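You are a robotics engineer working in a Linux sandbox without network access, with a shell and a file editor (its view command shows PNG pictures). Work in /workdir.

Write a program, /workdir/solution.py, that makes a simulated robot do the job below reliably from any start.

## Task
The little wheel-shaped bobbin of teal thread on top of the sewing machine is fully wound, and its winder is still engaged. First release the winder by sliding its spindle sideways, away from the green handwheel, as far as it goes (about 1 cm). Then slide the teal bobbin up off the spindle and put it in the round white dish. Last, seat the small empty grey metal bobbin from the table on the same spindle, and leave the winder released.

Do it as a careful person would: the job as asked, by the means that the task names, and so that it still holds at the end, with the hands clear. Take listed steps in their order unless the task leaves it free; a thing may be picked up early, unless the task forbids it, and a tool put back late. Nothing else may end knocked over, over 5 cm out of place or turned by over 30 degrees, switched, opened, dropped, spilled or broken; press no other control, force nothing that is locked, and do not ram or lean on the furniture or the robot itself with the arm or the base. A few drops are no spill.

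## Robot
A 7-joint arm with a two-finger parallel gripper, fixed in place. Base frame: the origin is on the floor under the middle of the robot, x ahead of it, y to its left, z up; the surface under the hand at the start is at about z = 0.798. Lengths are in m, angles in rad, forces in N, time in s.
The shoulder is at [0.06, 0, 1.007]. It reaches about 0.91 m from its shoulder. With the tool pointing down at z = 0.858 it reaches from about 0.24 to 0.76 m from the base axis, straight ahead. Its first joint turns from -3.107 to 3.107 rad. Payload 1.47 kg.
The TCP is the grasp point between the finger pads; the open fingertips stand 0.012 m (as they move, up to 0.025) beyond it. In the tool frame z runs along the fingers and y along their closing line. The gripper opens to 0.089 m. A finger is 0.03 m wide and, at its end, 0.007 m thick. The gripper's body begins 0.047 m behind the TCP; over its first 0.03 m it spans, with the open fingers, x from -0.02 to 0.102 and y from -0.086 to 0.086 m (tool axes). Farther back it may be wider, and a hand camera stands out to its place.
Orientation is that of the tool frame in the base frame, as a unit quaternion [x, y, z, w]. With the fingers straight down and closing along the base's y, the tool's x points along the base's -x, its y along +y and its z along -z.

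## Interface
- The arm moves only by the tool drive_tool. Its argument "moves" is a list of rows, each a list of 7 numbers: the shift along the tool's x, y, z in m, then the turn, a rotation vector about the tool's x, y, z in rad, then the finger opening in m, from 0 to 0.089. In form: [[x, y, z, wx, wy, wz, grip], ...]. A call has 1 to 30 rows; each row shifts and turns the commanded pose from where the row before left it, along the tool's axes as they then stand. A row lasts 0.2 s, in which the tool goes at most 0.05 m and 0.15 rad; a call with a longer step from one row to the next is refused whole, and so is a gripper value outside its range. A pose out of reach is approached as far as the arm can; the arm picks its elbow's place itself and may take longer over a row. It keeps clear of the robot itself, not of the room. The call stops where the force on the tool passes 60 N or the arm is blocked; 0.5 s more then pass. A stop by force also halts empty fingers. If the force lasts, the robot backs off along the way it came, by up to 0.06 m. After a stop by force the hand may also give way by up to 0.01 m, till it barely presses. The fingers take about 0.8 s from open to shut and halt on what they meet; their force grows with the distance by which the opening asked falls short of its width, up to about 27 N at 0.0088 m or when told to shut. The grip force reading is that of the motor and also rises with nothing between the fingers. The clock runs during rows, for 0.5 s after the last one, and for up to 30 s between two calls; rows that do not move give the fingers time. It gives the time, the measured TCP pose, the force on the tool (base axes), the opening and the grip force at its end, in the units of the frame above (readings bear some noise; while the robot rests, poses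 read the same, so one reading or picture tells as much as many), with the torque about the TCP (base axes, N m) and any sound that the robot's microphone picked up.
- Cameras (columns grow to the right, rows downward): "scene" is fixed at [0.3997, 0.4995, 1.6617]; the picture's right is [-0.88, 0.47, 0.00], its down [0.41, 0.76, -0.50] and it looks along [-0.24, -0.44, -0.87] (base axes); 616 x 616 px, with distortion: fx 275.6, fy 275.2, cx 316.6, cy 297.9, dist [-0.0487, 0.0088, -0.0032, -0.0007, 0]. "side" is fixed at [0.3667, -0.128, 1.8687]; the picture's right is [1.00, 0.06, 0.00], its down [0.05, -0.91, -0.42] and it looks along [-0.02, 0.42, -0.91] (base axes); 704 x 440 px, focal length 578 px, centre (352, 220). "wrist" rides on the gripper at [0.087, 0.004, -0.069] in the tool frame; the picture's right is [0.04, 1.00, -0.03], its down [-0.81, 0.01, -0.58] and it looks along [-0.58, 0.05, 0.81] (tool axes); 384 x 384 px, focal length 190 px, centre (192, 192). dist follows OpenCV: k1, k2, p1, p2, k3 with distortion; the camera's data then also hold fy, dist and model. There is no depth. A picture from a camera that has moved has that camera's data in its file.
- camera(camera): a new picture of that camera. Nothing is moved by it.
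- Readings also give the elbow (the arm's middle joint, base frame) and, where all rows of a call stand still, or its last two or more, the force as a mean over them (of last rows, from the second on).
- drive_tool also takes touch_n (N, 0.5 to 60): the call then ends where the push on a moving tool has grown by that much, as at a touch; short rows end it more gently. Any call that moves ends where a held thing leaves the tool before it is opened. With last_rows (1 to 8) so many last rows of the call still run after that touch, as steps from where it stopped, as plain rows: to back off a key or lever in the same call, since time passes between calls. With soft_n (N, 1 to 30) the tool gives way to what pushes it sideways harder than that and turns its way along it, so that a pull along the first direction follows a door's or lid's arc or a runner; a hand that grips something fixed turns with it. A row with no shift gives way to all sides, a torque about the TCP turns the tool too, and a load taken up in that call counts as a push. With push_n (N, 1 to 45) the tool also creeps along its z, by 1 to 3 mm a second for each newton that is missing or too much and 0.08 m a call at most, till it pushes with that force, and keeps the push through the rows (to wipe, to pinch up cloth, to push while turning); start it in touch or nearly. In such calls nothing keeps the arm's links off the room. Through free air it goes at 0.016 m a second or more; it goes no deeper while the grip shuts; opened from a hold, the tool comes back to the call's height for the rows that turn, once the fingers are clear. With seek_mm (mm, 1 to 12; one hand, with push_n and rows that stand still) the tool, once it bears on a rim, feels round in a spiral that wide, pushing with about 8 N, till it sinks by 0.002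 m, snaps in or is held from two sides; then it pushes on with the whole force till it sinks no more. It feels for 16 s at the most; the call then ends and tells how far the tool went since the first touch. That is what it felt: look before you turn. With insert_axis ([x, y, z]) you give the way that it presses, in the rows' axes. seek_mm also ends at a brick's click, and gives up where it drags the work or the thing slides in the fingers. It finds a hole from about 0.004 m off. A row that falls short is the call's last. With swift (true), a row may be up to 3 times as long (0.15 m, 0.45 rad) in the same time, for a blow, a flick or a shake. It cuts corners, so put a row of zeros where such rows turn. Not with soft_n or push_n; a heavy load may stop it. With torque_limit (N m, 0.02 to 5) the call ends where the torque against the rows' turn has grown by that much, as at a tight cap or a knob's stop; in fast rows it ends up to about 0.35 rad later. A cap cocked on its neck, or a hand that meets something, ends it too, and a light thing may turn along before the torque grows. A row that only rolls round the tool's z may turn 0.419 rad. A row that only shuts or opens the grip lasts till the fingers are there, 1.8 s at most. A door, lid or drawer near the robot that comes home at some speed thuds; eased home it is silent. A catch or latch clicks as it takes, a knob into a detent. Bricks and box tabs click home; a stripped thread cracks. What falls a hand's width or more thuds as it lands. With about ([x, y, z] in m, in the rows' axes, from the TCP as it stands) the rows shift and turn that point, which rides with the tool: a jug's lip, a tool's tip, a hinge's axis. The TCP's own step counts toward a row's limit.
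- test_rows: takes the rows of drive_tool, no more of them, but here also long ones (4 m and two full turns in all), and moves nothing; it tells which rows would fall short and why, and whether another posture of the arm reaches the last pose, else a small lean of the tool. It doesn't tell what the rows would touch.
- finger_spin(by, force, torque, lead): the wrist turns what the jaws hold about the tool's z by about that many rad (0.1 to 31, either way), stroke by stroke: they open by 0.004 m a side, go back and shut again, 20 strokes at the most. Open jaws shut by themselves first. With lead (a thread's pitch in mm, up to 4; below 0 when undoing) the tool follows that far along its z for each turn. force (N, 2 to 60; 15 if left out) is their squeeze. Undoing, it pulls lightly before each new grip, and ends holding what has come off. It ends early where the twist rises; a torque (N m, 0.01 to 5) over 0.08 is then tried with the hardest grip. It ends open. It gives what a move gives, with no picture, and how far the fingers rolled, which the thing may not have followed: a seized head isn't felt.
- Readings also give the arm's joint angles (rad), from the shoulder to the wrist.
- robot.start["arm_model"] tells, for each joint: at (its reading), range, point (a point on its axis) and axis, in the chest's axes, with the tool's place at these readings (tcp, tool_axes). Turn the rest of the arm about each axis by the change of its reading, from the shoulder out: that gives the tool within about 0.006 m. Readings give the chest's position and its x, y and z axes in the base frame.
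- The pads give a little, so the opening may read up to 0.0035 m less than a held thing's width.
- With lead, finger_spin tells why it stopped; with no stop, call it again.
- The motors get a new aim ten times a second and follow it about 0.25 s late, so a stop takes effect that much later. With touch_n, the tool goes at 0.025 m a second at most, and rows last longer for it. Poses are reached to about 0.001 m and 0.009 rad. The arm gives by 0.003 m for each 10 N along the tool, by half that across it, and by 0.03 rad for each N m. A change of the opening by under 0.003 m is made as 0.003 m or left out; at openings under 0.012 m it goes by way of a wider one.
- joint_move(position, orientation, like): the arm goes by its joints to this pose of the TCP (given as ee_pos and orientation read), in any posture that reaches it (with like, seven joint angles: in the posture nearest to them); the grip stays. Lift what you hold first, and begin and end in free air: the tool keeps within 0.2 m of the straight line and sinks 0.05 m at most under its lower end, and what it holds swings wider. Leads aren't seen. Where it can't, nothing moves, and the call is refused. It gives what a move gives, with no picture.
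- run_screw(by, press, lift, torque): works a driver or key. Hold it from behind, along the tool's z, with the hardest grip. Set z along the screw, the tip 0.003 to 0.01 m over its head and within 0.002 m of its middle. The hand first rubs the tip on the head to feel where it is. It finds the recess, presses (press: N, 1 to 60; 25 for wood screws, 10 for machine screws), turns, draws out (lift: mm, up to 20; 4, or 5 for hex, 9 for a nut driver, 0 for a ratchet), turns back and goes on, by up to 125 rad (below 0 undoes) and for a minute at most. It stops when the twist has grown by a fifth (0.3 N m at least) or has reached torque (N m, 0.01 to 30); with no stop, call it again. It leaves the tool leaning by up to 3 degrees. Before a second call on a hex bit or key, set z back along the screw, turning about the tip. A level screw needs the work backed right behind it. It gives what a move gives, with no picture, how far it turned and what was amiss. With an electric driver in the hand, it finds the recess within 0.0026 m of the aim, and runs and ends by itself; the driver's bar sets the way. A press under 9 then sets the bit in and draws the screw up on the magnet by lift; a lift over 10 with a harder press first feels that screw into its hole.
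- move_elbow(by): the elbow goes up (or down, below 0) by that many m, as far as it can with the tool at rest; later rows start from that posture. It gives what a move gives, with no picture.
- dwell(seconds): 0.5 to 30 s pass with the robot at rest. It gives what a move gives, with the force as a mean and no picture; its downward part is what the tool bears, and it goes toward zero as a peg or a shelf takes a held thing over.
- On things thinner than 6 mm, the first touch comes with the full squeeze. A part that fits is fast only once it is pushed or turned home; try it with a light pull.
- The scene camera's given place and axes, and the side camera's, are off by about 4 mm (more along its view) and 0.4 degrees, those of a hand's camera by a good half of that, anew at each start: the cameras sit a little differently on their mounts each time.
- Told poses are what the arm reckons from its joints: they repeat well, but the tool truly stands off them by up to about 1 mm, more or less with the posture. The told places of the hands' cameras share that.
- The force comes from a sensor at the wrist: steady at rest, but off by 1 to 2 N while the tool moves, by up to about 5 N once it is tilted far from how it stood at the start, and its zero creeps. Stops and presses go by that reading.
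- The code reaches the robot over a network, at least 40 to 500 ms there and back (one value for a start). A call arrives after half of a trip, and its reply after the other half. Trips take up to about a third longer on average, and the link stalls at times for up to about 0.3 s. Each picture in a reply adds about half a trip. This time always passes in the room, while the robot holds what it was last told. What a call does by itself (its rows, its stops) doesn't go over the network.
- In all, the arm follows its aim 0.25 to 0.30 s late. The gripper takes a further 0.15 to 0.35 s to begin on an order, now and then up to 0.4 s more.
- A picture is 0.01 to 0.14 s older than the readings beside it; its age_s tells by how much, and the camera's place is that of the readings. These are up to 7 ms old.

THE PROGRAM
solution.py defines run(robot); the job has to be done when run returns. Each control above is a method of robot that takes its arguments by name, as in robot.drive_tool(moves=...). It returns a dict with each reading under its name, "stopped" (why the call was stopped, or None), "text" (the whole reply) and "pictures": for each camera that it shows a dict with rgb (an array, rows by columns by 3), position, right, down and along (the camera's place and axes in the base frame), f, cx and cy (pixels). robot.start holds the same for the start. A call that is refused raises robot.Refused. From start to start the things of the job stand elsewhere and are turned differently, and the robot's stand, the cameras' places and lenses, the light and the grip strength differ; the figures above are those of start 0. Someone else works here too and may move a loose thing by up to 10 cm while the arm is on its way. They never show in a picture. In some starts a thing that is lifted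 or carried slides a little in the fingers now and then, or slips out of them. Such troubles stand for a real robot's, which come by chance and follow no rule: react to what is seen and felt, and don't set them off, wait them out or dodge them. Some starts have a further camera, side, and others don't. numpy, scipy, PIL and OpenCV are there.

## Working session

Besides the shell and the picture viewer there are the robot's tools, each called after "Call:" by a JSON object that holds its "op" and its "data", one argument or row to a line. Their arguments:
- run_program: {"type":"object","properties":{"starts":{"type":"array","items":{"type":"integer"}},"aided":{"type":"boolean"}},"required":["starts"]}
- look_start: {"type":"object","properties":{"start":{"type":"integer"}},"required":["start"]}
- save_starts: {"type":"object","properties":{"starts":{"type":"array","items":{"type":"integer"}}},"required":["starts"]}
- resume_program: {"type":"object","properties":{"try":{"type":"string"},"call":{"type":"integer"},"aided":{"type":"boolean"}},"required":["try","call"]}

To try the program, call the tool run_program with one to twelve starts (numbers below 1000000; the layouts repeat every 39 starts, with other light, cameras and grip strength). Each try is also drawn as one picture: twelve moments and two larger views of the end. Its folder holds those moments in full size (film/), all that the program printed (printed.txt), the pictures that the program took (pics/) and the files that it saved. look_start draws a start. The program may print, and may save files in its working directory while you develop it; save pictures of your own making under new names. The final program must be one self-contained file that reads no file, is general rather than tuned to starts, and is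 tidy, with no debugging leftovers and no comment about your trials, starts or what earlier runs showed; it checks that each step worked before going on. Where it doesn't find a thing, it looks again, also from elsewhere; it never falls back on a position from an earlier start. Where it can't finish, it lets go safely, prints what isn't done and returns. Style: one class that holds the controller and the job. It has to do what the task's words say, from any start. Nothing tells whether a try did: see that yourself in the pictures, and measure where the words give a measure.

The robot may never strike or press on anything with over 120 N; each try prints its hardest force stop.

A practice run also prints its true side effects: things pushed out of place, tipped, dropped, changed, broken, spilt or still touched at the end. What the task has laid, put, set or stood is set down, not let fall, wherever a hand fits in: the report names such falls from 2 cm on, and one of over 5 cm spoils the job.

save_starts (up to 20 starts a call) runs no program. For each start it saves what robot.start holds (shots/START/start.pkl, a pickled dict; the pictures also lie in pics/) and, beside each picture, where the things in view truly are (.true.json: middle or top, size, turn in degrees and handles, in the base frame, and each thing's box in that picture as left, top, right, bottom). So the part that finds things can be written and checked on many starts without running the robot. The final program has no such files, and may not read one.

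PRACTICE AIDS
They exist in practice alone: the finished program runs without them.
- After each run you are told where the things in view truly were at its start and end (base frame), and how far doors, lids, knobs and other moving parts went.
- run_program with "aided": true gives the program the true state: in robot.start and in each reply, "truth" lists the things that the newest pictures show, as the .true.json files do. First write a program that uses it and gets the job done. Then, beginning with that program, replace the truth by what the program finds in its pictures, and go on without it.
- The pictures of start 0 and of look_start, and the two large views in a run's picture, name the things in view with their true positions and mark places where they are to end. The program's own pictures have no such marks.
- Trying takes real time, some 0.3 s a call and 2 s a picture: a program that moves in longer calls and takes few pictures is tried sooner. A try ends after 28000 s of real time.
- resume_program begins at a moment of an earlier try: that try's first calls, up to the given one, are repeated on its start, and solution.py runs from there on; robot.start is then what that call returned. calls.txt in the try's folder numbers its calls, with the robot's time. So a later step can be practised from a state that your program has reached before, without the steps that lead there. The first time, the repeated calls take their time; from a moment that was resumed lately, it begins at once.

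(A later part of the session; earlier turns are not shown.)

View /workdir/runs/016_start57/film.png

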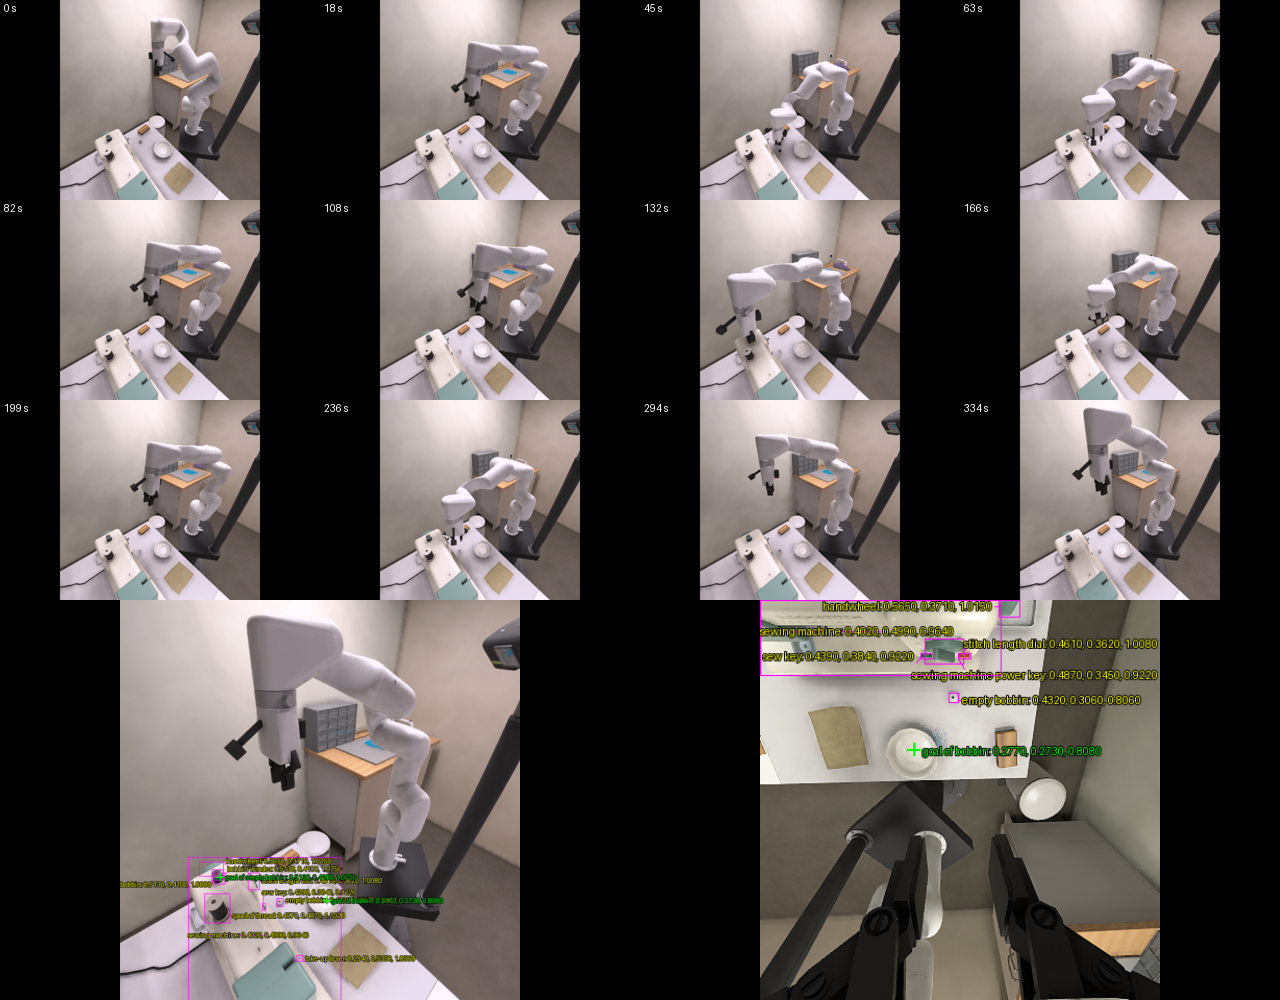

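```bash
cd /workdir/dev && wc -l main.py && sed -n 1,420p main.py
```

```text
633 main.py
"""Change the bobbin on a sewing machine's winder.

The wrist camera finds the round things (bobbins, dish, winder disc) by their
outlines, and touch settles heights and ends of travel. A pose of the hand is
the place of its fingertips, a heading (where its camera points out) and a lean.
"""

import cv2
import numpy as np
from scipy.optimize import least_squares
from scipy.spatial.transform import Rotation

UP = np.array([0.0, 0.0, 1.0])


class BobbinChanger:
    """The controller and the job."""

    # The hand, in tool axes from the middle of the fingertips.
    FINGERTIP = 0.025
    FINGER_HALF_WIDTH = 0.0125
    OPEN = 0.036
    WRIST = np.array([-0.076, 0.0, -0.272])
    WRIST_REACH = 0.638
    ARM_GIVE = 0.001
    HAND_BALLS = np.array([(0, -0.016, -0.012, 0.015), (0, 0.016, -0.012, 0.015), (0, -0.025, -0.035, 0.018),
                           (0, 0.025, -0.035, 0.018), (0, -0.05, -0.09, 0.03), (0, 0.05, -0.09, 0.03),
                           (0.085, 0, -0.095, 0.028), (0, 0, -0.15, 0.062), (0, 0, -0.21, 0.05), (0, 0, -0.27, 0.055)])

    # The things. The machine's axes start on the winder disc: toward the handwheel, toward its back, up.
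    BOBBIN_HEIGHT = 0.0117
    SPINDLE_HEIGHT = 0.018
    MACHINE_HEIGHT = 0.275
    ROUGH_TABLE_HEIGHT = 0.798
    DISH_FLOOR = 0.008
    DISH_RADIUS = 0.059
    MACHINE_BOXES = (((-0.34, -0.087, -1), (0.055, 0.087, -0.205)), ((-0.31, -0.05, -1), (0.055, 0.06, -0.007)),
                     ((-0.06, -0.085, -1), (0.08, 0.06, -0.007)), ((-0.108, 0.009, -1), (-0.076, 0.041, 0.051)))

    # Outlines: the contrast that counts as half an edge, and level arcs as (radius, height, from, to),
    # where -1 is the side away from the camera and 1 the side toward it.
    BOBBIN = 0.2, ((0.0031, 0.0005, -1, 1), (0.0103, 0.0003, -1, 1), (0.0103, -0.0103, 0.4, 1))
    DISC = 0.6, ((0.012, 0.0, -0.9, 0.1), (0.012, -0.0035, 0.1, 1))
    LOADED_DISC = 0.2, ((0.0103, BOBBIN_HEIGHT, -1, 1), (0.012, -0.0035, 0.1, 1))
    DISH = 0.05, ((DISH_RADIUS, 0.028, -1, 1),)

    def __init__(self, robot):
        self.robot = robot
        self.grip = self.OPEN
        self.read(robot.start)
        self.heading = self.lean = None
        self.shoulder = np.add(robot.start["chest position"], robot.start["arm_model"]["point"][0])
        wrist = robot.start["pictures"]["wrist"]
        gaze = self.axes.T @ wrist["along"]
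        self.eye = self.axes.T @ (wrist["position"] - self.tip)
        self.eye_pitch = np.arctan2(-gaze[0], gaze[2])
        self.eye_error = np.zeros(3)
        self.origin = self.machine_axes = self.facing = self.work_lean = None
        self.winder = self.dish = self.stored = self.held = self.free_place = None
        self.clutter = np.zeros((0, 3))

    # ---------------------------------------------------------------- moving

    def read(self, reply):
        self.axes = Rotation.from_quat(reply["orientation"]).as_matrix()
        self.tip = np.array(reply["ee_pos"]) + self.FINGERTIP * self.axes[:, 2]
        self.opening = reply["opening"]
        return reply.get("stopped")

    def holding(self):
        return self.grip == 0 and self.opening > 0.008

    @staticmethod
    def tool_axes(heading, lean):
        ahead = np.array([np.cos(heading), np.sin(heading), 0.0])
        return np.c_[ahead, np.cross(ahead, UP), -UP] @ Rotation.from_rotvec([0, lean, 0]).as_matrix()

    def bearing(self, point):
        return np.arctan2(point[1] - self.shoulder[1], point[0] - self.shoulder[0])

    def stretch(self, tip, heading, lean):
        return np.linalg.norm(tip + self.tool_axes(heading, lean) @ self.WRIST - self.shoulder)

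    def jaws(self, opening):
        self.grip = opening
        self.read(self.robot.drive_tool(moves=[[0, 0, 0, 0, 0, 0, opening]]))

    def drive(self, tip, heading=None, lean=None, step=0.03, rest=0, **limits):
        """Drive the fingertips along a straight line; tell why they stopped, if they did."""
        first = np.r_[self.tip, self.heading, self.lean]
        last = np.r_[tip, self.heading if heading is None else heading, self.lean if lean is None else lean]
        count = int(max(np.linalg.norm((last - first)[:3]) / step, np.linalg.norm((last - first)[3:]) / 0.11)) + 1
        axes, tcp, rows = self.axes, self.tip - self.FINGERTIP * self.axes[:, 2], []
        for pose in np.linspace(first, last, count + 1)[1:]:
            next_axes = self.tool_axes(*pose[3:])
            next_tcp = pose[:3] - self.FINGERTIP * next_axes[:, 2]
            turn = Rotation.from_matrix(axes.T @ next_axes).as_rotvec()
            rows.append(np.r_[axes.T @ (next_tcp - tcp), turn, self.grip].tolist())
            axes, tcp = next_axes, next_tcp
        rows += [[0, 0, 0, 0, 0, 0, self.grip]] * rest
        stopped = None
        while rows and not stopped:
            stopped, rows = self.read(self.robot.drive_tool(moves=rows[:30], **limits)), rows[30:]
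        self.heading, self.lean = min(np.linspace(last, first, 4 * count + 1)[:, 3:],
                                      key=lambda pose: np.linalg.norm(self.tool_axes(*pose) - self.axes) // 0.03)
        return stopped

    def move(self, tip, heading=None, lean=None, **options):
        """Move through free air. Losing a load does not end the move; meeting something does."""
        loaded = self.holding()
        stopped = self.drive(tip, heading, lean, **options)
        if stopped and loaded:
            self.jaws(0)
            if not self.holding():
                stopped = self.drive(tip, heading, lean, **options)
        if stopped:
            raise RuntimeError(f"the arm was stopped on its way ({stopped})")

    def travel(self, tip, heading, lean):
        """Go up, across and down again, clear of the machine."""
        level = max(self.origin[2] + 0.075, tip[2])
        if self.tip[2] < level - 0.005:
            self.move(np.r_[self.tip[:2], level])
        self.move(np.r_[tip[:2], level], heading, lean)
        self.move(tip, heading, lean)

    def swing(self, tip, heading, lean):
        """Go to a pose by the joints, elbow up and wrist unwound."""
        model, axes = self.robot.start["arm_model"], self.tool_axes(heading, lean)
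        tcp = tip - self.FINGERTIP * axes[:, 2]

        def miss(angles):
            place, turned = np.array(model["tcp"]), np.array(model["tool_axes"]).T
            for joint in reversed(range(7)):
                turn = Rotation.from_rotvec(np.multiply(model["axis"][joint], angles[joint] - model["at"][joint]))
                place = model["point"][joint] + turn.apply(place - model["point"][joint])
                turned = turn.as_matrix() @ turned
            return np.r_[place + self.robot.start["chest position"] - tcp,
                         0.3 * Rotation.from_matrix(turned.T @ axes).as_rotvec(), 0.05 * angles[2]]

        posture = least_squares(miss, [self.bearing(tcp), 0, 0, 1.2, 0, 2.2, 0]).x
        stopped = self.read(self.robot.joint_move(position=tcp.tolist(), like=posture.tolist(),
                                                  orientation=Rotation.from_matrix(axes).as_quat().tolist()))
        if stopped:
            raise RuntimeError(f"the arm was stopped on its way ({stopped})")
        self.heading, self.lean = heading, lean

    def settle(self, tip):
        """Bring the fingertips exactly over a place."""
        self.move(tip, step=0.003, rest=2)
        for _ in range(4):
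            if np.linalg.norm((tip - self.tip)[:2]) < 0.0004:
                break
            self.move((self.tip + tip) / 2, rest=2)

    def touch(self, tip, force):
        """Creep toward a place; tell whether something pushed back with that force."""
        return bool(self.drive(tip, step=max(0.0008, np.linalg.norm(tip - self.tip) / 29), touch_n=force))

    def push_home(self, goal, way, slack, forces):
        """Push harder each time, till the fingertips are at the goal and go no farther."""
        for force in forces:
            before = self.tip
            reach = max((goal - before) @ way, 0) + slack + self.ARM_GIVE * (force + 3)
            if not self.touch(before + reach * way, force):
                return False
            if (goal - self.tip) @ way < slack and (self.tip - before) @ way < 0.001:
                break
        return -2 * slack < (goal - self.tip) @ way < slack

    def clear_heading(self, tip):
        """The heading that keeps the hand farthest from everything around a place."""
        def cost(heading):
            balls = tip + self.HAND_BALLS[:, :3] @ self.tool_axes(heading, self.work_lean).T
            local = (balls - self.origin) @ self.machine_axes.T
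            gaps = [np.linalg.norm(local - np.clip(local, *box), axis=1) for box in self.MACHINE_BOXES]
            rim = self.dish + self.DISH_RADIUS * self.ring(48) + 0.028 * UP
            for tops in (rim, self.clutter):
                apart = np.maximum(balls[:, None] - tops, [-np.inf, -np.inf, 0])
                gaps.append(np.linalg.norm(apart, axis=2).min(axis=1, initial=1.0))
            gaps = np.r_[(gaps - self.HAND_BALLS[:, 3]).min(axis=1),
                         self.WRIST_REACH - self.stretch(np.r_[tip[:2], self.origin[2] + 0.075], heading, self.work_lean)]
            return np.sum(np.maximum(1 - gaps / 0.02, 0) ** 2) + 0.02 * abs(heading - self.bearing(tip))

        return min(self.bearing(tip) + np.linspace(-2.6, 2.6, 53), key=cost)

    # ---------------------------------------------------------------- seeing

    @staticmethod
    def prepare(picture):
        """Add layers for brightness and for the colours of the job, freed of the picture's cast."""
        rgb = cv2.GaussianBlur(picture["rgb"].astype(np.float32), (0, 0), 0.6)
        grey, unclipped = rgb.mean(axis=2), rgb.max(axis=2) < 250
        white = np.median(rgb[unclipped & (grey >= np.percentile(grey[unclipped], 75))], axis=0)
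        red, green, blue = np.moveaxis(np.log(rgb / white + 0.05), 2, 0)
        light = grey / white.mean()
        sage = np.clip(10 * light - 1, 0, 1) * np.clip(10 * np.minimum(green - red - 0.06, green - blue + 0.16), 0, 1)
        return dict(picture, shade=np.log(grey + 15), green=sage, teal=(green + blue) / 2 - red,
                    pale=np.clip(4 * light - 1.6, 0, 1) * (1 - sage), dark=np.clip(2.5 - 5 * light, 0, 1),
                    wood=np.minimum(red - green - 0.12, red - blue - 0.24))

    def look(self):
        """A new view from the wrist camera, set right for the error of its mount."""
        view = self.prepare(self.robot.camera(camera="wrist")["pictures"]["wrist"])
        return dict(view, position=view["position"] - self.axes @ self.eye_error, tip=self.tip, axes=self.axes)

    def viewpoint(self, eye, slant):
        """The hand pose that has the camera at a place in machine axes, looking down at a slant."""
        lean = self.eye_pitch - slant
        return self.origin + eye @ self.machine_axes - self.tool_axes(self.facing, lean) @ self.eye, self.facing, lean

    @staticmethod
    def sample(view, layer, points):
        """The values of a layer where points of the room appear in a view."""
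        offset = (points - view["position"]).astype(np.float32)
        x, y, depth = (offset @ np.float32(view[axis]) for axis in ("right", "down", "along"))
        x, y = (np.clip(side / np.maximum(depth, 1e-3), -2, 2) for side in (x, y))
        if view.get("dist") is not None:
            k1, k2, p1, p2, k3 = map(float, view["dist"])
            rr = x * x + y * y
            gain = 1 + rr * (k1 + rr * (k2 + rr * k3))
            x, y = (x * gain + 2 * p1 * x * y + p2 * (rr + 2 * x * x),
                    y * gain + 2 * p2 * x * y + p1 * (rr + 2 * y * y))
        columns = np.float32(view["cx"] - 0.5 + view["f"] * x).reshape(len(x), -1)
        rows = np.float32(view["cy"] - 0.5 + view.get("fy", view["f"]) * y).reshape(len(x), -1)
        return cv2.remap(view[layer], columns, rows, cv2.INTER_LINEAR).reshape(x.shape)

    @staticmethod
    def grid(*axes):
        return np.stack(np.meshgrid(*axes, indexing="ij"), axis=-1).reshape(-1, len(axes))

    @staticmethod
    def ring(count):
        angle = np.arange(count) * 2 * np.pi / count
        return np.c_[np.cos(angle), np.sin(angle), np.zeros(count)]

    def search(self, score, centre, span, step):
        """The best trial around a centre and its score, on ever finer grids."""
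        span = np.array(span, float)
        step = step + np.zeros_like(span)
        for _ in range(3):
            trials = centre + step * self.grid(*(np.arange(-n, n + 1) for n in np.round(span / step)))
            values = np.concatenate([score(trials[i:i + 4000]) for i in range(0, len(trials), 4000)])
            centre, span, step = trials[np.argmax(values)], np.minimum(span, 1.4 * step), step / 3
        return centre, values.max()

    def outline_score(self, views, outline):
        """Scores places (with a change of radius, if given) by the edges along an outline."""
        contrast, arcs = outline
        ring = self.ring(32)

        def score(trials):
            total = 0
            for view in views:
                toward = view["position"] - trials[:, :3].mean(axis=0)
                gap = 1.1 * np.linalg.norm(toward) / view["f"]
                side = np.clip(ring @ toward / np.linalg.norm(toward[:2]), -1, 1)
                spokes = [ring[(first <= side) & (side <= last)] for _, _, first, last in arcs]
                points = np.concatenate([arc[0] * part + arc[1] * UP for arc, part in zip(arcs, spokes)])
                outward = np.concatenate(spokes)
                points = trials[:, None, :3] + points + trials[:, 3:].sum(axis=1)[:, None, None] * outward
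                across, along = (np.abs(self.sample(view, "shade", points + gap * way)
                                        - self.sample(view, "shade", points - gap * way))
                                 for way in (outward, np.cross(UP, outward)))
                total = total + ((across - along) / (across + along + contrast)).mean(axis=1)
            return total / len(views)

        return score

    def fit(self, views, outline, centre, span, step=0.001):
        return self.search(self.outline_score(views, outline), centre, span, step)

    def machine_score(self, views, height):
        """Scores poses (x, y, yaw) of the machine by its green ends, pale top and dark spools."""
        marks = (("green", 1.0, self.grid((-0.295, -0.265, -0.235), (-0.035, 0.005, 0.045), (-0.01, -0.11))),
                 ("green", 0.6, self.grid((0.068,), (-0.025, 0.003, 0.031), (-0.04, -0.08))),
                 ("green", 0.2, self.grid((-0.02, 0.0), (-0.07,), (-0.067,))),
                 ("pale", 0.6, self.grid((-0.2, -0.16, -0.04, 0.035), (-0.03, 0.03), (-0.005,))),
                 ("dark", 0.3, np.array([[-0.092, 0.025, 0.015], [0.0, 0.0, 0.0]])))

        def score(poses):
            along = np.c_[np.cos(poses[:, 2]), np.sin(poses[:, 2]), np.zeros(len(poses))]
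            axes = np.stack([along, np.cross(UP, along), np.broadcast_to(UP, along.shape)], axis=1)
            origin = np.c_[poses[:, :2], np.full(len(poses), height)][:, None]
            return sum(weight * self.sample(view, layer, origin + points @ axes).mean(axis=1)
                       for layer, weight, points in marks for view in views) / len(views)

        return score

    def calibrate(self, views):
        """Find the error of the wrist camera's mount from where the open fingertips appear."""
        edges = (((-0.008, 0.001, 0.0), (0.01, 0.001, 0.0), (0, -1, 0)),
                 ((0.0128, 0.0035, 0.0), (0.0128, 0.007, 0.0), (0.7, 0, 0.7)),
                 ((0.0128, 0.008, -0.002), (0.0128, 0.008, -0.015), (0, 1, 0)),
                 ((0.0128, 0.009, -0.0176), (0.0128, 0.0115, -0.0176), (0.7, 0, 0.7)),
                 ((0.0128, 0.012, -0.02), (0.0128, 0.012, -0.035), (0, 1, 0)))
        outline = np.concatenate([np.linspace(first, last, 6) for first, last, _ in edges]) + [0, self.OPEN / 2, 0]
        outward = 0.0007 * np.repeat([way for _, _, way in edges], 6, axis=0)
        sides = [(sign, (outline + sign * outward) * [1, finger, 1]) for sign in (1, -1) for finger in (1, -1)]

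        def score(shifts):
            return sum(sign * self.sample(view, "shade", view["tip"] + (shifts[:, None] + points) @ view["axes"].T)
                       for sign, points in sides for view in views).mean(axis=1)

        shift, _ = self.search(score, np.zeros(3), (0.016, 0.012, 0.016), 0.001)
        self.eye_error += shift
        for view in views:
            view["position"] = view["position"] - view["axes"] @ shift

    def has_thread(self, view, top):
        """Whether teal thread shows under a bobbin's top flange."""
        ring, toward = self.ring(32), (view["position"] - top) * [1, 1, 0]
        near = ring[ring @ toward > 0.7 * np.linalg.norm(toward)]
        return self.sample(view, "teal", top - 0.006 * UP + 0.0095 * near).mean() > 0.17

    # ---------------------------------------------------------------- finding

    def set_machine(self, place, yaw):
        self.origin = self.winder = place
        self.machine_axes = Rotation.from_rotvec(yaw * UP).as_matrix().T
        self.facing = self.bearing(place) + (yaw + 1.5 * np.pi - self.bearing(place)) % (2 * np.pi) - np.pi
        self.work_lean = next((lean for lean in np.arange(0, 0.4, 0.02)
                               if self.stretch(place + 0.045 * UP, self.facing, lean) < self.WRIST_REACH), 0.4)

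    def find_machine(self):
        """Find the machine roughly, then from above; look round the room if it does not show."""
        height = self.ROUGH_TABLE_HEIGHT + self.MACHINE_HEIGHT
        views = [self.prepare(picture) for picture in self.robot.start["pictures"].values()]
        self.jaws(self.OPEN)
        for bearing in (None, 0.7, 0.0, 1.4, -0.7, -1.4, 2.1, -2.1):
            if bearing is not None:
                self.swing(np.r_[0.35 * np.cos(bearing), 0.35 * np.sin(bearing), height + 0.22], bearing, self.eye_pitch)
                views = [self.look()]
            pose, score = self.search(self.machine_score(views, height), np.r_[self.shoulder[:2], 0],
                                      (0.8, 0.8, np.pi), (0.025, 0.025, 0.1))
            if score < 0.8:
                continue
            self.set_machine(np.r_[pose[:2], height], pose[2])
            try:
                self.swing(*self.viewpoint(np.array([-0.09, -0.06, 0.32]), 0.05))
            except self.robot.Refused:
                continue
            pose, score = self.search(self.machine_score([self.look()], height), pose,
                                      (0.15, 0.15, 0.6), (0.01, 0.01, 0.04))
            if score > 1.5:
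                self.set_machine(np.r_[pose[:2], height], pose[2])
                return
        raise RuntimeError("the sewing machine was not found")

    def find_on_spindle(self):
        """The top of the teal bobbin on the spindle, or None."""
        self.jaws(self.OPEN)
        for aside in (0.0, 0.025):
            top, views = self.winder + self.SPINDLE_HEIGHT * UP, []
            for back, up, span in ((-0.05, 0.07, 0.035), (-0.045, 0.03, 0.008), (0.0, 0.022, 0.008)):
                self.move(top + [aside, back, up] @ self.machine_axes, self.facing, self.work_lean)
                views.append(self.look())
                if len(views) == 3:
                    self.calibrate(views)
                    span = 0.018
                guess = np.r_[top[:2], self.winder[2] + self.SPINDLE_HEIGHT]
                found, score = self.fit(views, self.BOBBIN, guess, (span, span, 0.024), (0.0012, 0.0012, 0.002))
                if score > 0.27:
                    top = found
            if score > 0.27 and self.has_thread(views[-1], top):
                return top
        return None

    def find_disc(self, outline):
        """Measure the winder's disc from several sides, ending over it."""
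        for aside in (0.0, 0.015):
            views = []
            for offset in ((aside - 0.01, -0.03, 0.034), (0.035, aside - 0.025, 0.034), (aside, 0.0, 0.036)):
                self.move(self.winder + offset @ self.machine_axes, self.facing, self.work_lean)
                views.append(self.look())
            found, score = self.fit(views, outline, self.winder, (0.015, 0.015, 0.01))
            if score > 0.27:
                return found
        raise RuntimeError("the winder does not look as it should")

    def survey(self, along, back, height):
        """Two views down on a spot in machine axes; wooden things there are noted as obstacles."""
        self.travel(*self.viewpoint(np.array([along + 0.06, back + 0.04, height]), 0.3))
        views = [self.look()]
        self.move(*self.viewpoint(np.array([along - 0.06, back + 0.04, height]), 0.3))
        views.append(self.look())
        around = np.arange(-0.25, 0.25, 0.005)
        tops = self.origin + self.grid(along + around, back + around, [0.026 - self.MACHINE_HEIGHT]) @ self.machine_axes
        self.clutter = tops[np.all([self.sample(view, "wood", tops) > 0 for view in views], axis=0)]
        return views

    def spot_dish(self, views, guess, span, step, least):
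        """Note the middle of the dish's floor if its rim shows near a guess."""
        found, score = self.fit(views, self.DISH, np.r_[guess, 0], (span, span, 0, 0.007), step)
        if score > least:
            self.dish = found[:3]
        return score > least

    def find_dish(self):
        for along, back, height in ((-0.05, -0.22, 0.16), (0.1, -0.22, 0.1), (-0.27, -0.22, 0.16), (0.17, 0.0, 0.2)):
            guess = self.origin + [along, back, self.DISH_FLOOR - self.MACHINE_HEIGHT] @ self.machine_axes
            if self.spot_dish(self.survey(along, back, height), guess, 0.22, 0.003, 0.36):
                return
        raise RuntimeError("the white dish was not found")

    # ---------------------------------------------------------------- handling

    def grip_on_spindle(self, top):
        """Take the bobbin on the spindle by its flanges, clear of the wider disc below."""
        self.settle(top + 0.008 * UP)
        for depth in (0.014, 0.011, 0.008):
            self.touch(top - depth * UP, 3)
            self.jaws(0)
            if self.holding() and self.opening < 0.023:
                return
            self.jaws(self.OPEN)
        raise RuntimeError("the bobbin on the spindle could not be gripped")

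    def slide_winder(self, distance):
        """Slide the spindle away from the handwheel, up to its stop."""
```

```bash
cd /workdir/dev && sed -n 421,900p main.py
```

```text
        away = -self.machine_axes[0]
        if not self.push_home(self.tip + distance * away, away, 0.004, (6, 9, 18, 30, 48)):
            self.jaws(0.03)
            raise RuntimeError("the winder did not come to its stop")

    def pull_off(self):
        """Pull the gripped bobbin straight up, twisting it to and fro if it sits tight."""
        clear = self.tip + 0.024 * UP
        if self.touch(clear, 8):
            for twist in (0.3, -0.3) * 7:
                if self.tip[2] > clear[2] - 0.003 or not self.holding():
                    break
                self.drive(self.tip + 0.004 * UP, self.facing + twist)
        self.move(clear + 0.005 * UP, self.facing, step=0.003)

    def fetch(self, teal):
        """Search the table and the machine's top for a loose bobbin, and pick it up."""
        table = -self.MACHINE_HEIGHT
        spots = ((0.08, -0.22, 0.04, table), (-0.1, -0.22, 0.04, table), (-0.04, 0.0, 0.22, -0.0035),
                 (0.17, -0.02, 0.2, table), (-0.3, -0.22, 0.04, table))
        for along, back, height, surface in spots * 2:
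            others = [] if self.stored is None else [self.stored]
            for _ in range(3):
                self.grip = self.OPEN
                outline = self.outline_score(self.survey(along, back, height), self.BOBBIN)

                def score(tops):
                    return outline(tops) - sum(np.linalg.norm((tops - other)[:, :2], axis=1) < 0.02 for other in others)

                guess = self.origin + [along, back, surface + self.BOBBIN_HEIGHT] @ self.machine_axes
                top, found = self.search(score, guess, (0.18, 0.18, 0), 0.0016)
                if found < 0.2:
                    break
                if self.pick_up(top, teal):
                    return
                others.append(top)
        raise RuntimeError(f"the {'teal' if teal else 'empty'} bobbin was not found")

    def pick_up(self, top, teal):
        """Close in on a loose bobbin and grip it; False if it is gone or is the other one."""
        self.travel(top + 0.12 * UP, self.clear_heading(top - self.BOBBIN_HEIGHT * UP), self.work_lean)
        for above in (0.04, 0.006):
            top, score = self.fit([self.look()], self.BOBBIN, top, (0.012, 0.012, 0))
            if score < 0.22:
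                return False
            self.move(top + above * UP)
        if not self.touch(top - 0.022 * UP, 2.5):
            return False
        corner = self.FINGER_HALF_WIDTH * np.sin(self.lean)
        top = self.tip + (self.BOBBIN_HEIGHT - corner) * UP
        self.move(self.tip + 0.0007 * UP)
        view = self.look()
        top, score = self.fit([view], self.BOBBIN, top, (0.004, 0.004, 0))
        if score < 0.25 or self.has_thread(view, top) != teal:
            return False
        self.jaws(0)
        top, _ = self.fit([self.look()], self.BOBBIN, top, (0.005, 0.005, 0))
        self.held = self.axes.T @ (top - self.tip)
        self.free_place = top - self.BOBBIN_HEIGHT * UP
        self.move(self.tip + 0.03 * UP, step=0.01)
        return True

    def put_back(self):
        """Set a held bobbin down on the last free place."""
        if self.holding():
            self.travel(self.free_place + 0.02 * UP, self.clear_heading(self.free_place), self.work_lean)
            self.touch(self.free_place - 0.012 * UP, 2.5)
            self.jaws(0.028)

    def lay_in_dish(self):
        """Set the held bobbin down in the dish; tell whether it is seen lying there."""
        self.find_dish()
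        self.travel(self.dish + 0.13 * UP, self.clear_heading(self.dish), self.work_lean)
        for above, least in ((0.05, 0.33), (0.016, 0.27)):
            if not self.holding() or not self.spot_dish([self.look()], self.dish, 0.02, 0.0015, least):
                return False
            self.move(self.dish + above * UP)
        touched = self.touch(self.dish - 0.012 * UP, 2.5)
        if not touched or not self.spot_dish([self.look()], self.dish, 0.015, 0.001, 0.2):
            return False
        self.jaws(0.028)
        self.move(self.dish + 0.07 * UP, step=0.015)
        views = [self.look()]
        self.move(self.dish + 0.13 * UP)
        views.append(self.look())
        top, score = self.fit(views, self.BOBBIN, self.dish + self.BOBBIN_HEIGHT * UP, (0.03, 0.03, 0.004))
        if score < 0.22 or not self.spot_dish(views[1:], self.dish, 0.02, 0.0015, 0.33):
            return False
        self.stored = top
        return True

    def look_at_held(self, height=None):
        """The held bobbin's foot from the fingertips: as slid along the fingers, or at a felt height."""
        outline = self.outline_score([self.look()], self.BOBBIN)
        if height is None:
            held, score = self.search(lambda trials: outline(self.tip + trials @ self.axes.T),
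                                      self.held, (0, 0.003, 0.016), 0.0007)
        else:
            top, score = self.search(outline, np.r_[self.tip[:2], height], (0.014, 0.014, 0), 0.0007)
            held = self.axes.T @ (top - self.tip)
        if score > 0.22:
            self.held = held
        return self.axes @ self.held - self.BOBBIN_HEIGHT * UP

    def thread_on_spindle(self):
        """Lower the held bobbin over the spindle; tell whether that now holds it sideways."""
        self.travel(self.winder + [0, -0.03, 0.04] @ self.machine_axes, self.facing, self.work_lean)
        if not self.holding():
            return False
        self.winder = self.find_disc(self.DISC)
        point = self.winder + self.SPINDLE_HEIGHT * UP
        foot = self.look_at_held()
        for along, back in ((0, 0), (0, 0), (0, 1), (0, -1), (1, 0), (-1, 0)):
            if not self.holding() or foot[2] > 0.012:
                break
            aim = point - foot + 0.002 * np.array([along, back, 0]) @ self.machine_axes
            self.settle(aim + 0.006 * UP)
            self.touch(aim - 0.018 * UP, 3)
            stop = self.tip
            if self.touch(stop - 0.007 * self.machine_axes[1], 4) and self.holding():
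                self.move(stop, step=0.001)
                self.touch(stop - 0.03 * UP, 10)
                return True
            foot = self.look_at_held(point[2] + self.BOBBIN_HEIGHT)
            self.move(self.tip + 0.008 * UP)
        return False

    def press_down(self):
        """Let go of the bobbin on the spindle and press it home, a fingertip on each side of the spindle."""
        centre = self.tip + self.axes @ self.held
        seat = np.r_[centre[:2], self.winder[2] + self.BOBBIN_HEIGHT + 0.004 * np.sin(self.lean)]
        self.jaws(0.03)
        self.move(seat + 0.022 * UP, step=0.01)
        self.jaws(0.0125)
        self.settle(seat + 0.02 * UP)
        if not self.push_home(seat, -UP, 0.0025, (10, 16, 30, 42, 52)):
            raise RuntimeError("the empty bobbin did not go home")
        self.move(self.tip + 0.0015 * UP)

    # ---------------------------------------------------------------- the job

    def release_winder(self):
        self.find_machine()
        top = self.find_on_spindle()
        if top is None:
            raise RuntimeError("the teal bobbin was not found on the winder")
        self.origin = top - self.SPINDLE_HEIGHT * UP
        self.free_place = self.origin + [0.025, -0.025, -0.003] @ self.machine_axes
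        self.grip_on_spindle(top)
        self.slide_winder(0.012)
        self.winder = np.r_[self.tip[:2], self.origin[2]]

    def store_teal_bobbin(self):
        for _ in range(4):
            self.pull_off()
            top = None if self.holding() else self.find_on_spindle()
            if top is None:
                break
            self.grip_on_spindle(top)
        else:
            self.jaws(self.OPEN)
            raise RuntimeError("the teal bobbin did not come off the spindle")
        self.winder = self.find_disc(self.DISC)
        self.origin = np.r_[self.origin[:2], self.winder[2]]
        for _ in range(5):
            if not self.holding():
                self.fetch(teal=True)
            if self.lay_in_dish():
                return
        raise RuntimeError("the teal bobbin did not get into the dish")

    def seat_empty_bobbin(self):
        released = self.winder
        for _ in range(5):
            self.fetch(teal=False)
            if self.holding() and self.thread_on_spindle():
                break
            self.put_back()
        else:
            raise RuntimeError("the empty bobbin did not go onto the spindle")
        self.press_down()
        self.slide_winder(0.004 + (self.tip - released) @ self.machine_axes[0])
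        self.move(self.tip + [0.002, 0, 0.02] @ self.machine_axes, step=0.005)
        self.jaws(self.OPEN)
        if (self.find_disc(self.LOADED_DISC) - released) @ self.machine_axes[0] > 0.003:
            raise RuntimeError("the winder did not stay released")

    def withdraw(self):
        """Set down whatever is still held, and take the hand away."""
        if self.heading is not None and self.origin is not None:
            self.put_back()
            self.travel(self.origin + [0, -0.2, 0.075] @ self.machine_axes, self.facing, self.work_lean)
            self.move(self.tip + 0.1 * UP)

    def run(self):
        steps = [(self.release_winder, "release the winder"),
                 (self.store_teal_bobbin, "put the teal bobbin in the dish"),
                 (self.seat_empty_bobbin, "seat the empty bobbin on the released winder")]
        troubles = RuntimeError, self.robot.Refused
        try:
            while steps:
                steps[0][0]()
                steps.pop(0)
        except troubles as trouble:
            print(f"Stopped: {trouble}. Not done: {'; '.join(name for _, name in steps)}.")
        try:
            self.withdraw()
        except troubles as trouble:
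            print(f"The hand is not clear: {trouble}.")


def run(robot):
    BobbinChanger(robot).run()
```

```bash
cd /workdir/dev && cat wrap.py; echo ------; cat hook_drop.py; echo ------; cat sumlog.py; echo -----; cat ed.py; echo ----; cat off.py; echo ----; cat show.py; ls . ../runs
```

```text
# ---- development wrapper
import pickle, time, functools, traceback
np.set_printoptions(precision=1, suppress=True, linewidth=200)
def run(robot):
    LOG=open('log.txt','w'); T={}; pics=[]; depth=[0]; stack=[]
    def log(*a): print(' '*depth[0]+str(a[0]),*a[1:],file=LOG,flush=True)
    def truth(o):
        for t in o.get('truth') or []:
            T['dish2' if t['name']=='sorting dish' and 'top' not in t else t['name']]=t
    class R:
        start=robot.start; Refused=robot.Refused
        def __getattr__(s,n):
            def f(**k):
                o=getattr(robot,n)(**k); truth(o); s.last=o
                if n=='camera':
                    pics.append(dict(tag=stack[-1],pic=o['pictures'][k['camera']],T=dict(T),tip=J.tip,axes=J.axes,opening=J.opening,err=J.eye_error.copy()))
                    log('PIC',len(pics)-1,*[(m[0],fmt(np.array(T[m]['centre'])),T[m]['tilt']) for m in('bobbin','empty bobbin') if m in T],T.get('bobbin winder',{}).get('now'))
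                elif (o.get('stopped') and 'as much as' not in o['stopped']) or 'sound' in o['text']: log('TEXT',o.get('stopped'),[l for l in o['text'].split('\n') if 'sound' in l])
                return o
            return f
    truth(robot.start); r=R(); J=BobbinChanger(r); W0=[]
    def fmt(x):
        if isinstance(x,np.ndarray) and x.shape in((3,),(4,)):
            if x[2]>0.5 and abs(x[2]-1)<0.6 and J.origin is not None:
                if not W0 and 'bobbin winder' in T:
                    w=T['bobbin winder']; a=np.array(w['axis']); a/=np.linalg.norm(a); W0.extend([np.array(w['centre']),np.array([a,np.cross(UP,a),UP])])
                c,M=W0 or (J.origin,J.machine_axes); return 'm'+str(1000*np.r_[M@(x[:3]-c),x[3:]])
            return str(1000*x)
        if isinstance(x,(float,np.floating)): return '%.4g'%x
        if isinstance(x,tuple) and len(x)==2 and isinstance(x[0],np.ndarray): return fmt(x[0])+' SCORE %.2f'%x[1]
        if isinstance(x,(bool,np.bool_,int,type(None))): return str(x)
        return '.'
    def wrap(n,quiet):
        g=getattr(J,n)
        def f(*a,**k):
            if not quiet: log('>'+n,*map(fmt,a)); stack.append(n); depth[0]+=1
            try: v=g(*a,**k)
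            finally:
                if not quiet: depth[0]-=1; stack.pop()
            if n=='drive': log('drive t=%.0f'%r.last['t'],fmt(J.tip),'err',1000*(J.machine_axes@(J.tip-a[0])),'F',r.last['force'],'op',J.opening,k.get('touch_n',''),'STOP' if v else '')
            elif n=='jaws': log('jaws',a[0],J.opening,r.last['force'])
            elif n=='clear_heading': log('heading %.2f'%(v-J.bearing(a[0])),len(J.clutter))
            else: log('<'+n,stack[-1:] if quiet else '',fmt(v),*(['held',fmt(J.held)] if n in('pick_up','look_at_held') else []))
            return v
        setattr(J,n,f)
    for n in 'drive jaws search has_thread clear_heading'.split(): wrap(n,True)
    skip='drive jaws search has_thread clear_heading read holding tool_axes bearing stretch move travel touch settle prepare look viewpoint sample grid ring fit run'.split()
    for n,g in vars(BobbinChanger).items():
        if callable(g) and not n.startswith('_') and n not in skip and not n.endswith('_score'): wrap(n,False)
    if 'hook' in globals(): hook(J,r,T,log)
    t=time.process_time()
    try: J.run()
    finally:
        log('END t',r.last.get('t'),'cpu %.0f'%(time.process_time()-t),'lean',J.work_lean); pickle.dump(pics,open('log.pkl','wb'))
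------


def hook(J,r,T,log):
    def go():
        J.find_machine(); top=J.find_on_spindle(); J.origin=top-0.018*UP; J.find_dish(); rng=np.random.default_rng(int(1e4*J.origin[0]))
        J.free_place=J.origin
        for h in (0.02,0.04,0.04,0.08,0.08,0.15,0.15,0.3,0.3):
            try: J.fetch(False)
            except RuntimeError as e: print(e); break
            if h==0.02: home=J.free_place
            J.move(home+h*UP,None,rng.uniform(-0.05,0.35))
            J.jaws(0.024); J.move(home+max(h,0.16)*UP,None,0.2); J.look()
            e=T['empty bobbin']; print(h,np.round(1000*J.machine_axes@(e['centre']-home)),e['tilt'])
        J.withdraw()
    J.run=go
------
import sys,re,glob
for f in sorted(glob.glob(f'/workdir/runs/{sys.argv[1]}_start*/log.txt'),key=lambda f:int(f.split('start')[1].split('/')[0])):
    L=open(f).read().split('\n'); print('==',f.split('/')[3],[l for l in L if l.startswith('END')])
    o=[];last=None
    for l in L:
        m=re.search(r"<search \['(\w+)'\].*SCORE (\S+)",l)
        if m:
            if m[1]!=last: o.append(m[1].replace('find_','').replace('spot_','')[:6]+':')
            o.append(m[2].lstrip('0')); last=m[1]
    print('  ',' '.join(o))
    print('  ',' '.join(l.split()[1] for l in L if 'heading' in l),'| touch',' '.join('%s@%s%s'%(m[2],m[1].split()[-1],'' if m[3] else '!') for m in (re.search(r'm\[(.*?)\] err.* op \S+ (\S+) (STOP)?$',l) for l in L) if m),'|',[l.split('held')[-1] for l in L if ' held ' in l],[l.strip() for l in L if 'PIC' in l][-1][6:])
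    for l in L:
        if 'TEXT' in l or re.search(r'<(?!has_thread)\w+ +False|<find_on_spindle +None',l): print('   !!',l.strip()[:200])
-----
import re
def edit(pairs,f='main.py'):
    s=open(f).read()
    for a,b in pairs:
        assert s.count(a)==1,(s.count(a),a); s=s.replace(a,b)
    open(f,'w').write(s)
def method(name,text,f='main.py'):
    s=open(f).read(); m=re.search(r'    def %s\(.*?\n(?=\n    (def |@|# -)|\n\ndef )'%name,s,re.S); assert m,name
    open(f,'w').write(s[:m.start()]+text.strip('\n')+'\n'+s[m.end():])
----
import pickle,glob,re,numpy as np
from main import *
J=BobbinChanger.__new__(BobbinChanger)
def mk(e): return dict(J.prepare(e['pic']),tip=e['tip'],axes=e['axes'],position=e['pic']['position']-e['axes']@e['err'])
def runs(p):
    for f in sorted(glob.glob(f'/workdir/runs/{p}/log.pkl')): yield f.split('/')[3],pickle.load(open(f,'rb'))
np.set_printoptions(precision=2,suppress=True,linewidth=220)
----
import sys,pickle; from common import *; from mont import mont
L=pickle.load(open(f'../runs/{sys.argv[1]}/log.pkl','rb')); ims=[]
for i in eval(sys.argv[2]):
    e=L[i]; im=e['pic']['rgb'][:,:,::-1].copy(); cv2.putText(im,f"{i} {e['tag']}",(5,20),0,0.6,(0,255,255),2); ims.append(im)
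mont(ims,'a.png',min(len(ims),5),float(sys.argv[3]) if len(sys.argv)>3 else 1)
.:
a.png
b.png
base.py
bias.py
collect.py
common.py
ed.py
geo.py
hook_drop.py
inhand.py
m_scene_0.png
m_scene_1.png
m_scene_2.png
m_side_0.png
m_side_1.png
m_side_2.png
m_wrist_0.png
m_wrist_1.png
m_wrist_2.png
main.py
mont.py
off.py
show.py
sumlog.py
t1.py
t10.py
t2.py
t3.py
t4.py
t5.py
t6.py
t7.py
t8.py
t9.py
vis.py
wrap.py

../runs:
003_start0
004_start0
005_start0
006_start1
006_start22
007_start10
007_start11
007_start12
007_start13
007_start2
007_start3
007_start4
007_start5
007_start6
007_start7
007_start8
007_start9
008_start6
009_start2
010_start6
011_start6
012_start6
013_start14
013_start22
014_start15
014_start16
014_start17
014_start18
014_start19
014_start20
014_start21
014_start23
015_start16
016_start41
016_start43
016_start57
```

```bash
cd /workdir/runs/016_start41 && ls; tail -n 40 log.txt | cut -c1-220; tail -n 22 calls.txt | cut -c1-400
```

```text
calls.txt
film
film.png
log.pkl
log.txt
pics
printed.txt
solution.py
  drive t=26 m[  0.3 -19.4  79.9] err [  0.9  89.6 221.7] F [0.0, 0.1, 0.2] op 0.0357  
  PIC 8 ('b', 'm[ 0.  0. 13.]', 7) ('e', 'm[  42.4 -198.5 -269. ]', 0) 0.012
  <search ['pick_up'] m[  -5.8 -108.4 -261.9] SCORE 0.30
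  drive t=27 m[  0.5 -19.1  78.8] err [  3.9  89.4 300.6] F [-0.1, -0.1, -0.1] op 0.0357  
  PIC 9 ('b', 'm[ 0.  0. 13.]', 7) ('e', 'm[  42.4 -198.5 -269. ]', 0) 0.012
  <search ['pick_up'] m[ -11.1 -111.7 -261.9] SCORE 0.25
  drive t=28 m[  0.4 -19.2  78.9] err [  9.1  92.8 334.7] F [0.0, 0.0, 0.1] op 0.0357  
  drive t=29 m[ -0.2 -18.4  77.6] err [  8.5  93.6 361.4] F [0.4, 0.1, 0.2] op 0.0357 2.5 
 <pick_up  False held None
 >survey 0.08 -0.22 0.04
  drive t=30 m[  1.2 -18.6  78.9] err [-139.5  219.9    2.4] F [-0.1, 0.1, 0.2] op 0.0357  
  drive t=31 m[  2.  -19.2  78.7] err [-138.6  219.3  150.4] F [0.0, 0.1, 0.0] op 0.0357  
  PIC 10 ('b', 'm[ 0.  0. 13.]', 7) ('e', 'm[  42.4 -198.5 -269. ]', 0) 0.012
  drive t=32 m[  1.9 -19.2  78.8] err [-18.8 219.3 150.5] F [-0.1, 0.0, 0.1] op 0.0357  
  PIC 11 ('b', 'm[ 0.  0. 13.]', 7) ('e', 'm[  42.4 -198.5 -269. ]', 0) 0.012
 <survey  .
 <search ['fetch'] m[ 150.7 -204.3 -261.9] SCORE 0.23
 >pick_up m[ 150.7 -204.3 -261.9] False
  heading 0.30 180
  drive t=34 m[  3.5 -20.5  79.7] err [-152.1  179.8    3.2] F [-0.1, 0.0, 0.1] op 0.0357  
  drive t=35 m[  4.  -19.9  79.9] err [-151.6  180.4  221.7] F [-0.1, 0.2, -0.2] op 0.0357  
  PIC 12 ('b', 'm[ 0.  0. 13.]', 7) ('e', 'm[  42.4 -198.5 -269. ]', 0) 0.012
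  <search ['pick_up'] m[ 151.  -204.  -261.9] SCORE 0.30
  drive t=36 m[  4.9 -20.6  78.7] err [-150.9  179.5  300.5] F [-0.1, 0.0, 0.2] op 0.0357  
  PIC 13 ('b', 'm[ 0.  0. 13.]', 7) ('e', 'm[  42.4 -198.5 -269. ]', 0) 0.012
  <search ['pick_up'] m[ 151.1 -203.9 -261.9] SCORE 0.27
  drive t=37 m[  4.7 -20.8  78.9] err [-151.3  179.1  334.7] F [-0.2, 0.0, 0.2] op 0.0357  
  drive t=38 m[  5.4 -20.4  78.9] err [-150.6  179.5  362.7] F [-0.1, 0.1, 0.1] op 0.0357 2.5 
 <pick_up  False held None
 >survey 0.08 -0.22 0.04
  drive t=39 m[  5.9 -20.7  78.9] err [-134.8  218.     2.4] F [-0.1, 0.0, 0.1] op 0.0357  
  drive t=40 m[  5.8 -20.8  78.9] err [-134.9  217.8  150.6] F [-0.1, 0.0, -0.2] op 0.0357  
  PIC 14 ('b', 'm[ 0.  0. 13.]', 7) ('e', 'm[  42.4 -198.5 -269. ]', 0) 0.012
  drive t=41 m[  5.8 -20.8  78.9] err [-14.9 217.8 150.6] F [-0.1, 0.1, 0.2] op 0.0357  
  PIC 15 ('b', 'm[ 0.  0. 13.]', 7) ('e', 'm[  42.4 -198.5 -269. ]', 0) 0.012
 <survey  .
 <search ['fetch'] m[ -24.3 -111.4 -261.9] SCORE 0.22
 >pick_up m[ -24.3 -111.4 -261.9] False
  heading -1.00 183
END t None cpu 6 lean 0.06
24 26.4 s camera
25 27.3 s drive_tool
26 27.5 s camera
27 28.4 s drive_tool
28 29.3 s drive_tool
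29 30.2 s drive_tool
30 31.1 s drive_tool
31 31.2 s camera
32 32.2 s drive_tool
33 32.3 s camera
34 34.0 s drive_tool
35 34.9 s drive_tool
36 35.0 s camera
37 36.0 s drive_tool
38 36.1 s camera
39 37.1 s drive_tool
40 38.0 s drive_tool
41 38.9 s drive_tool
42 39.7 s drive_tool
43 39.9 s camera
44 40.8 s drive_tool
45 41.0 s camera
```

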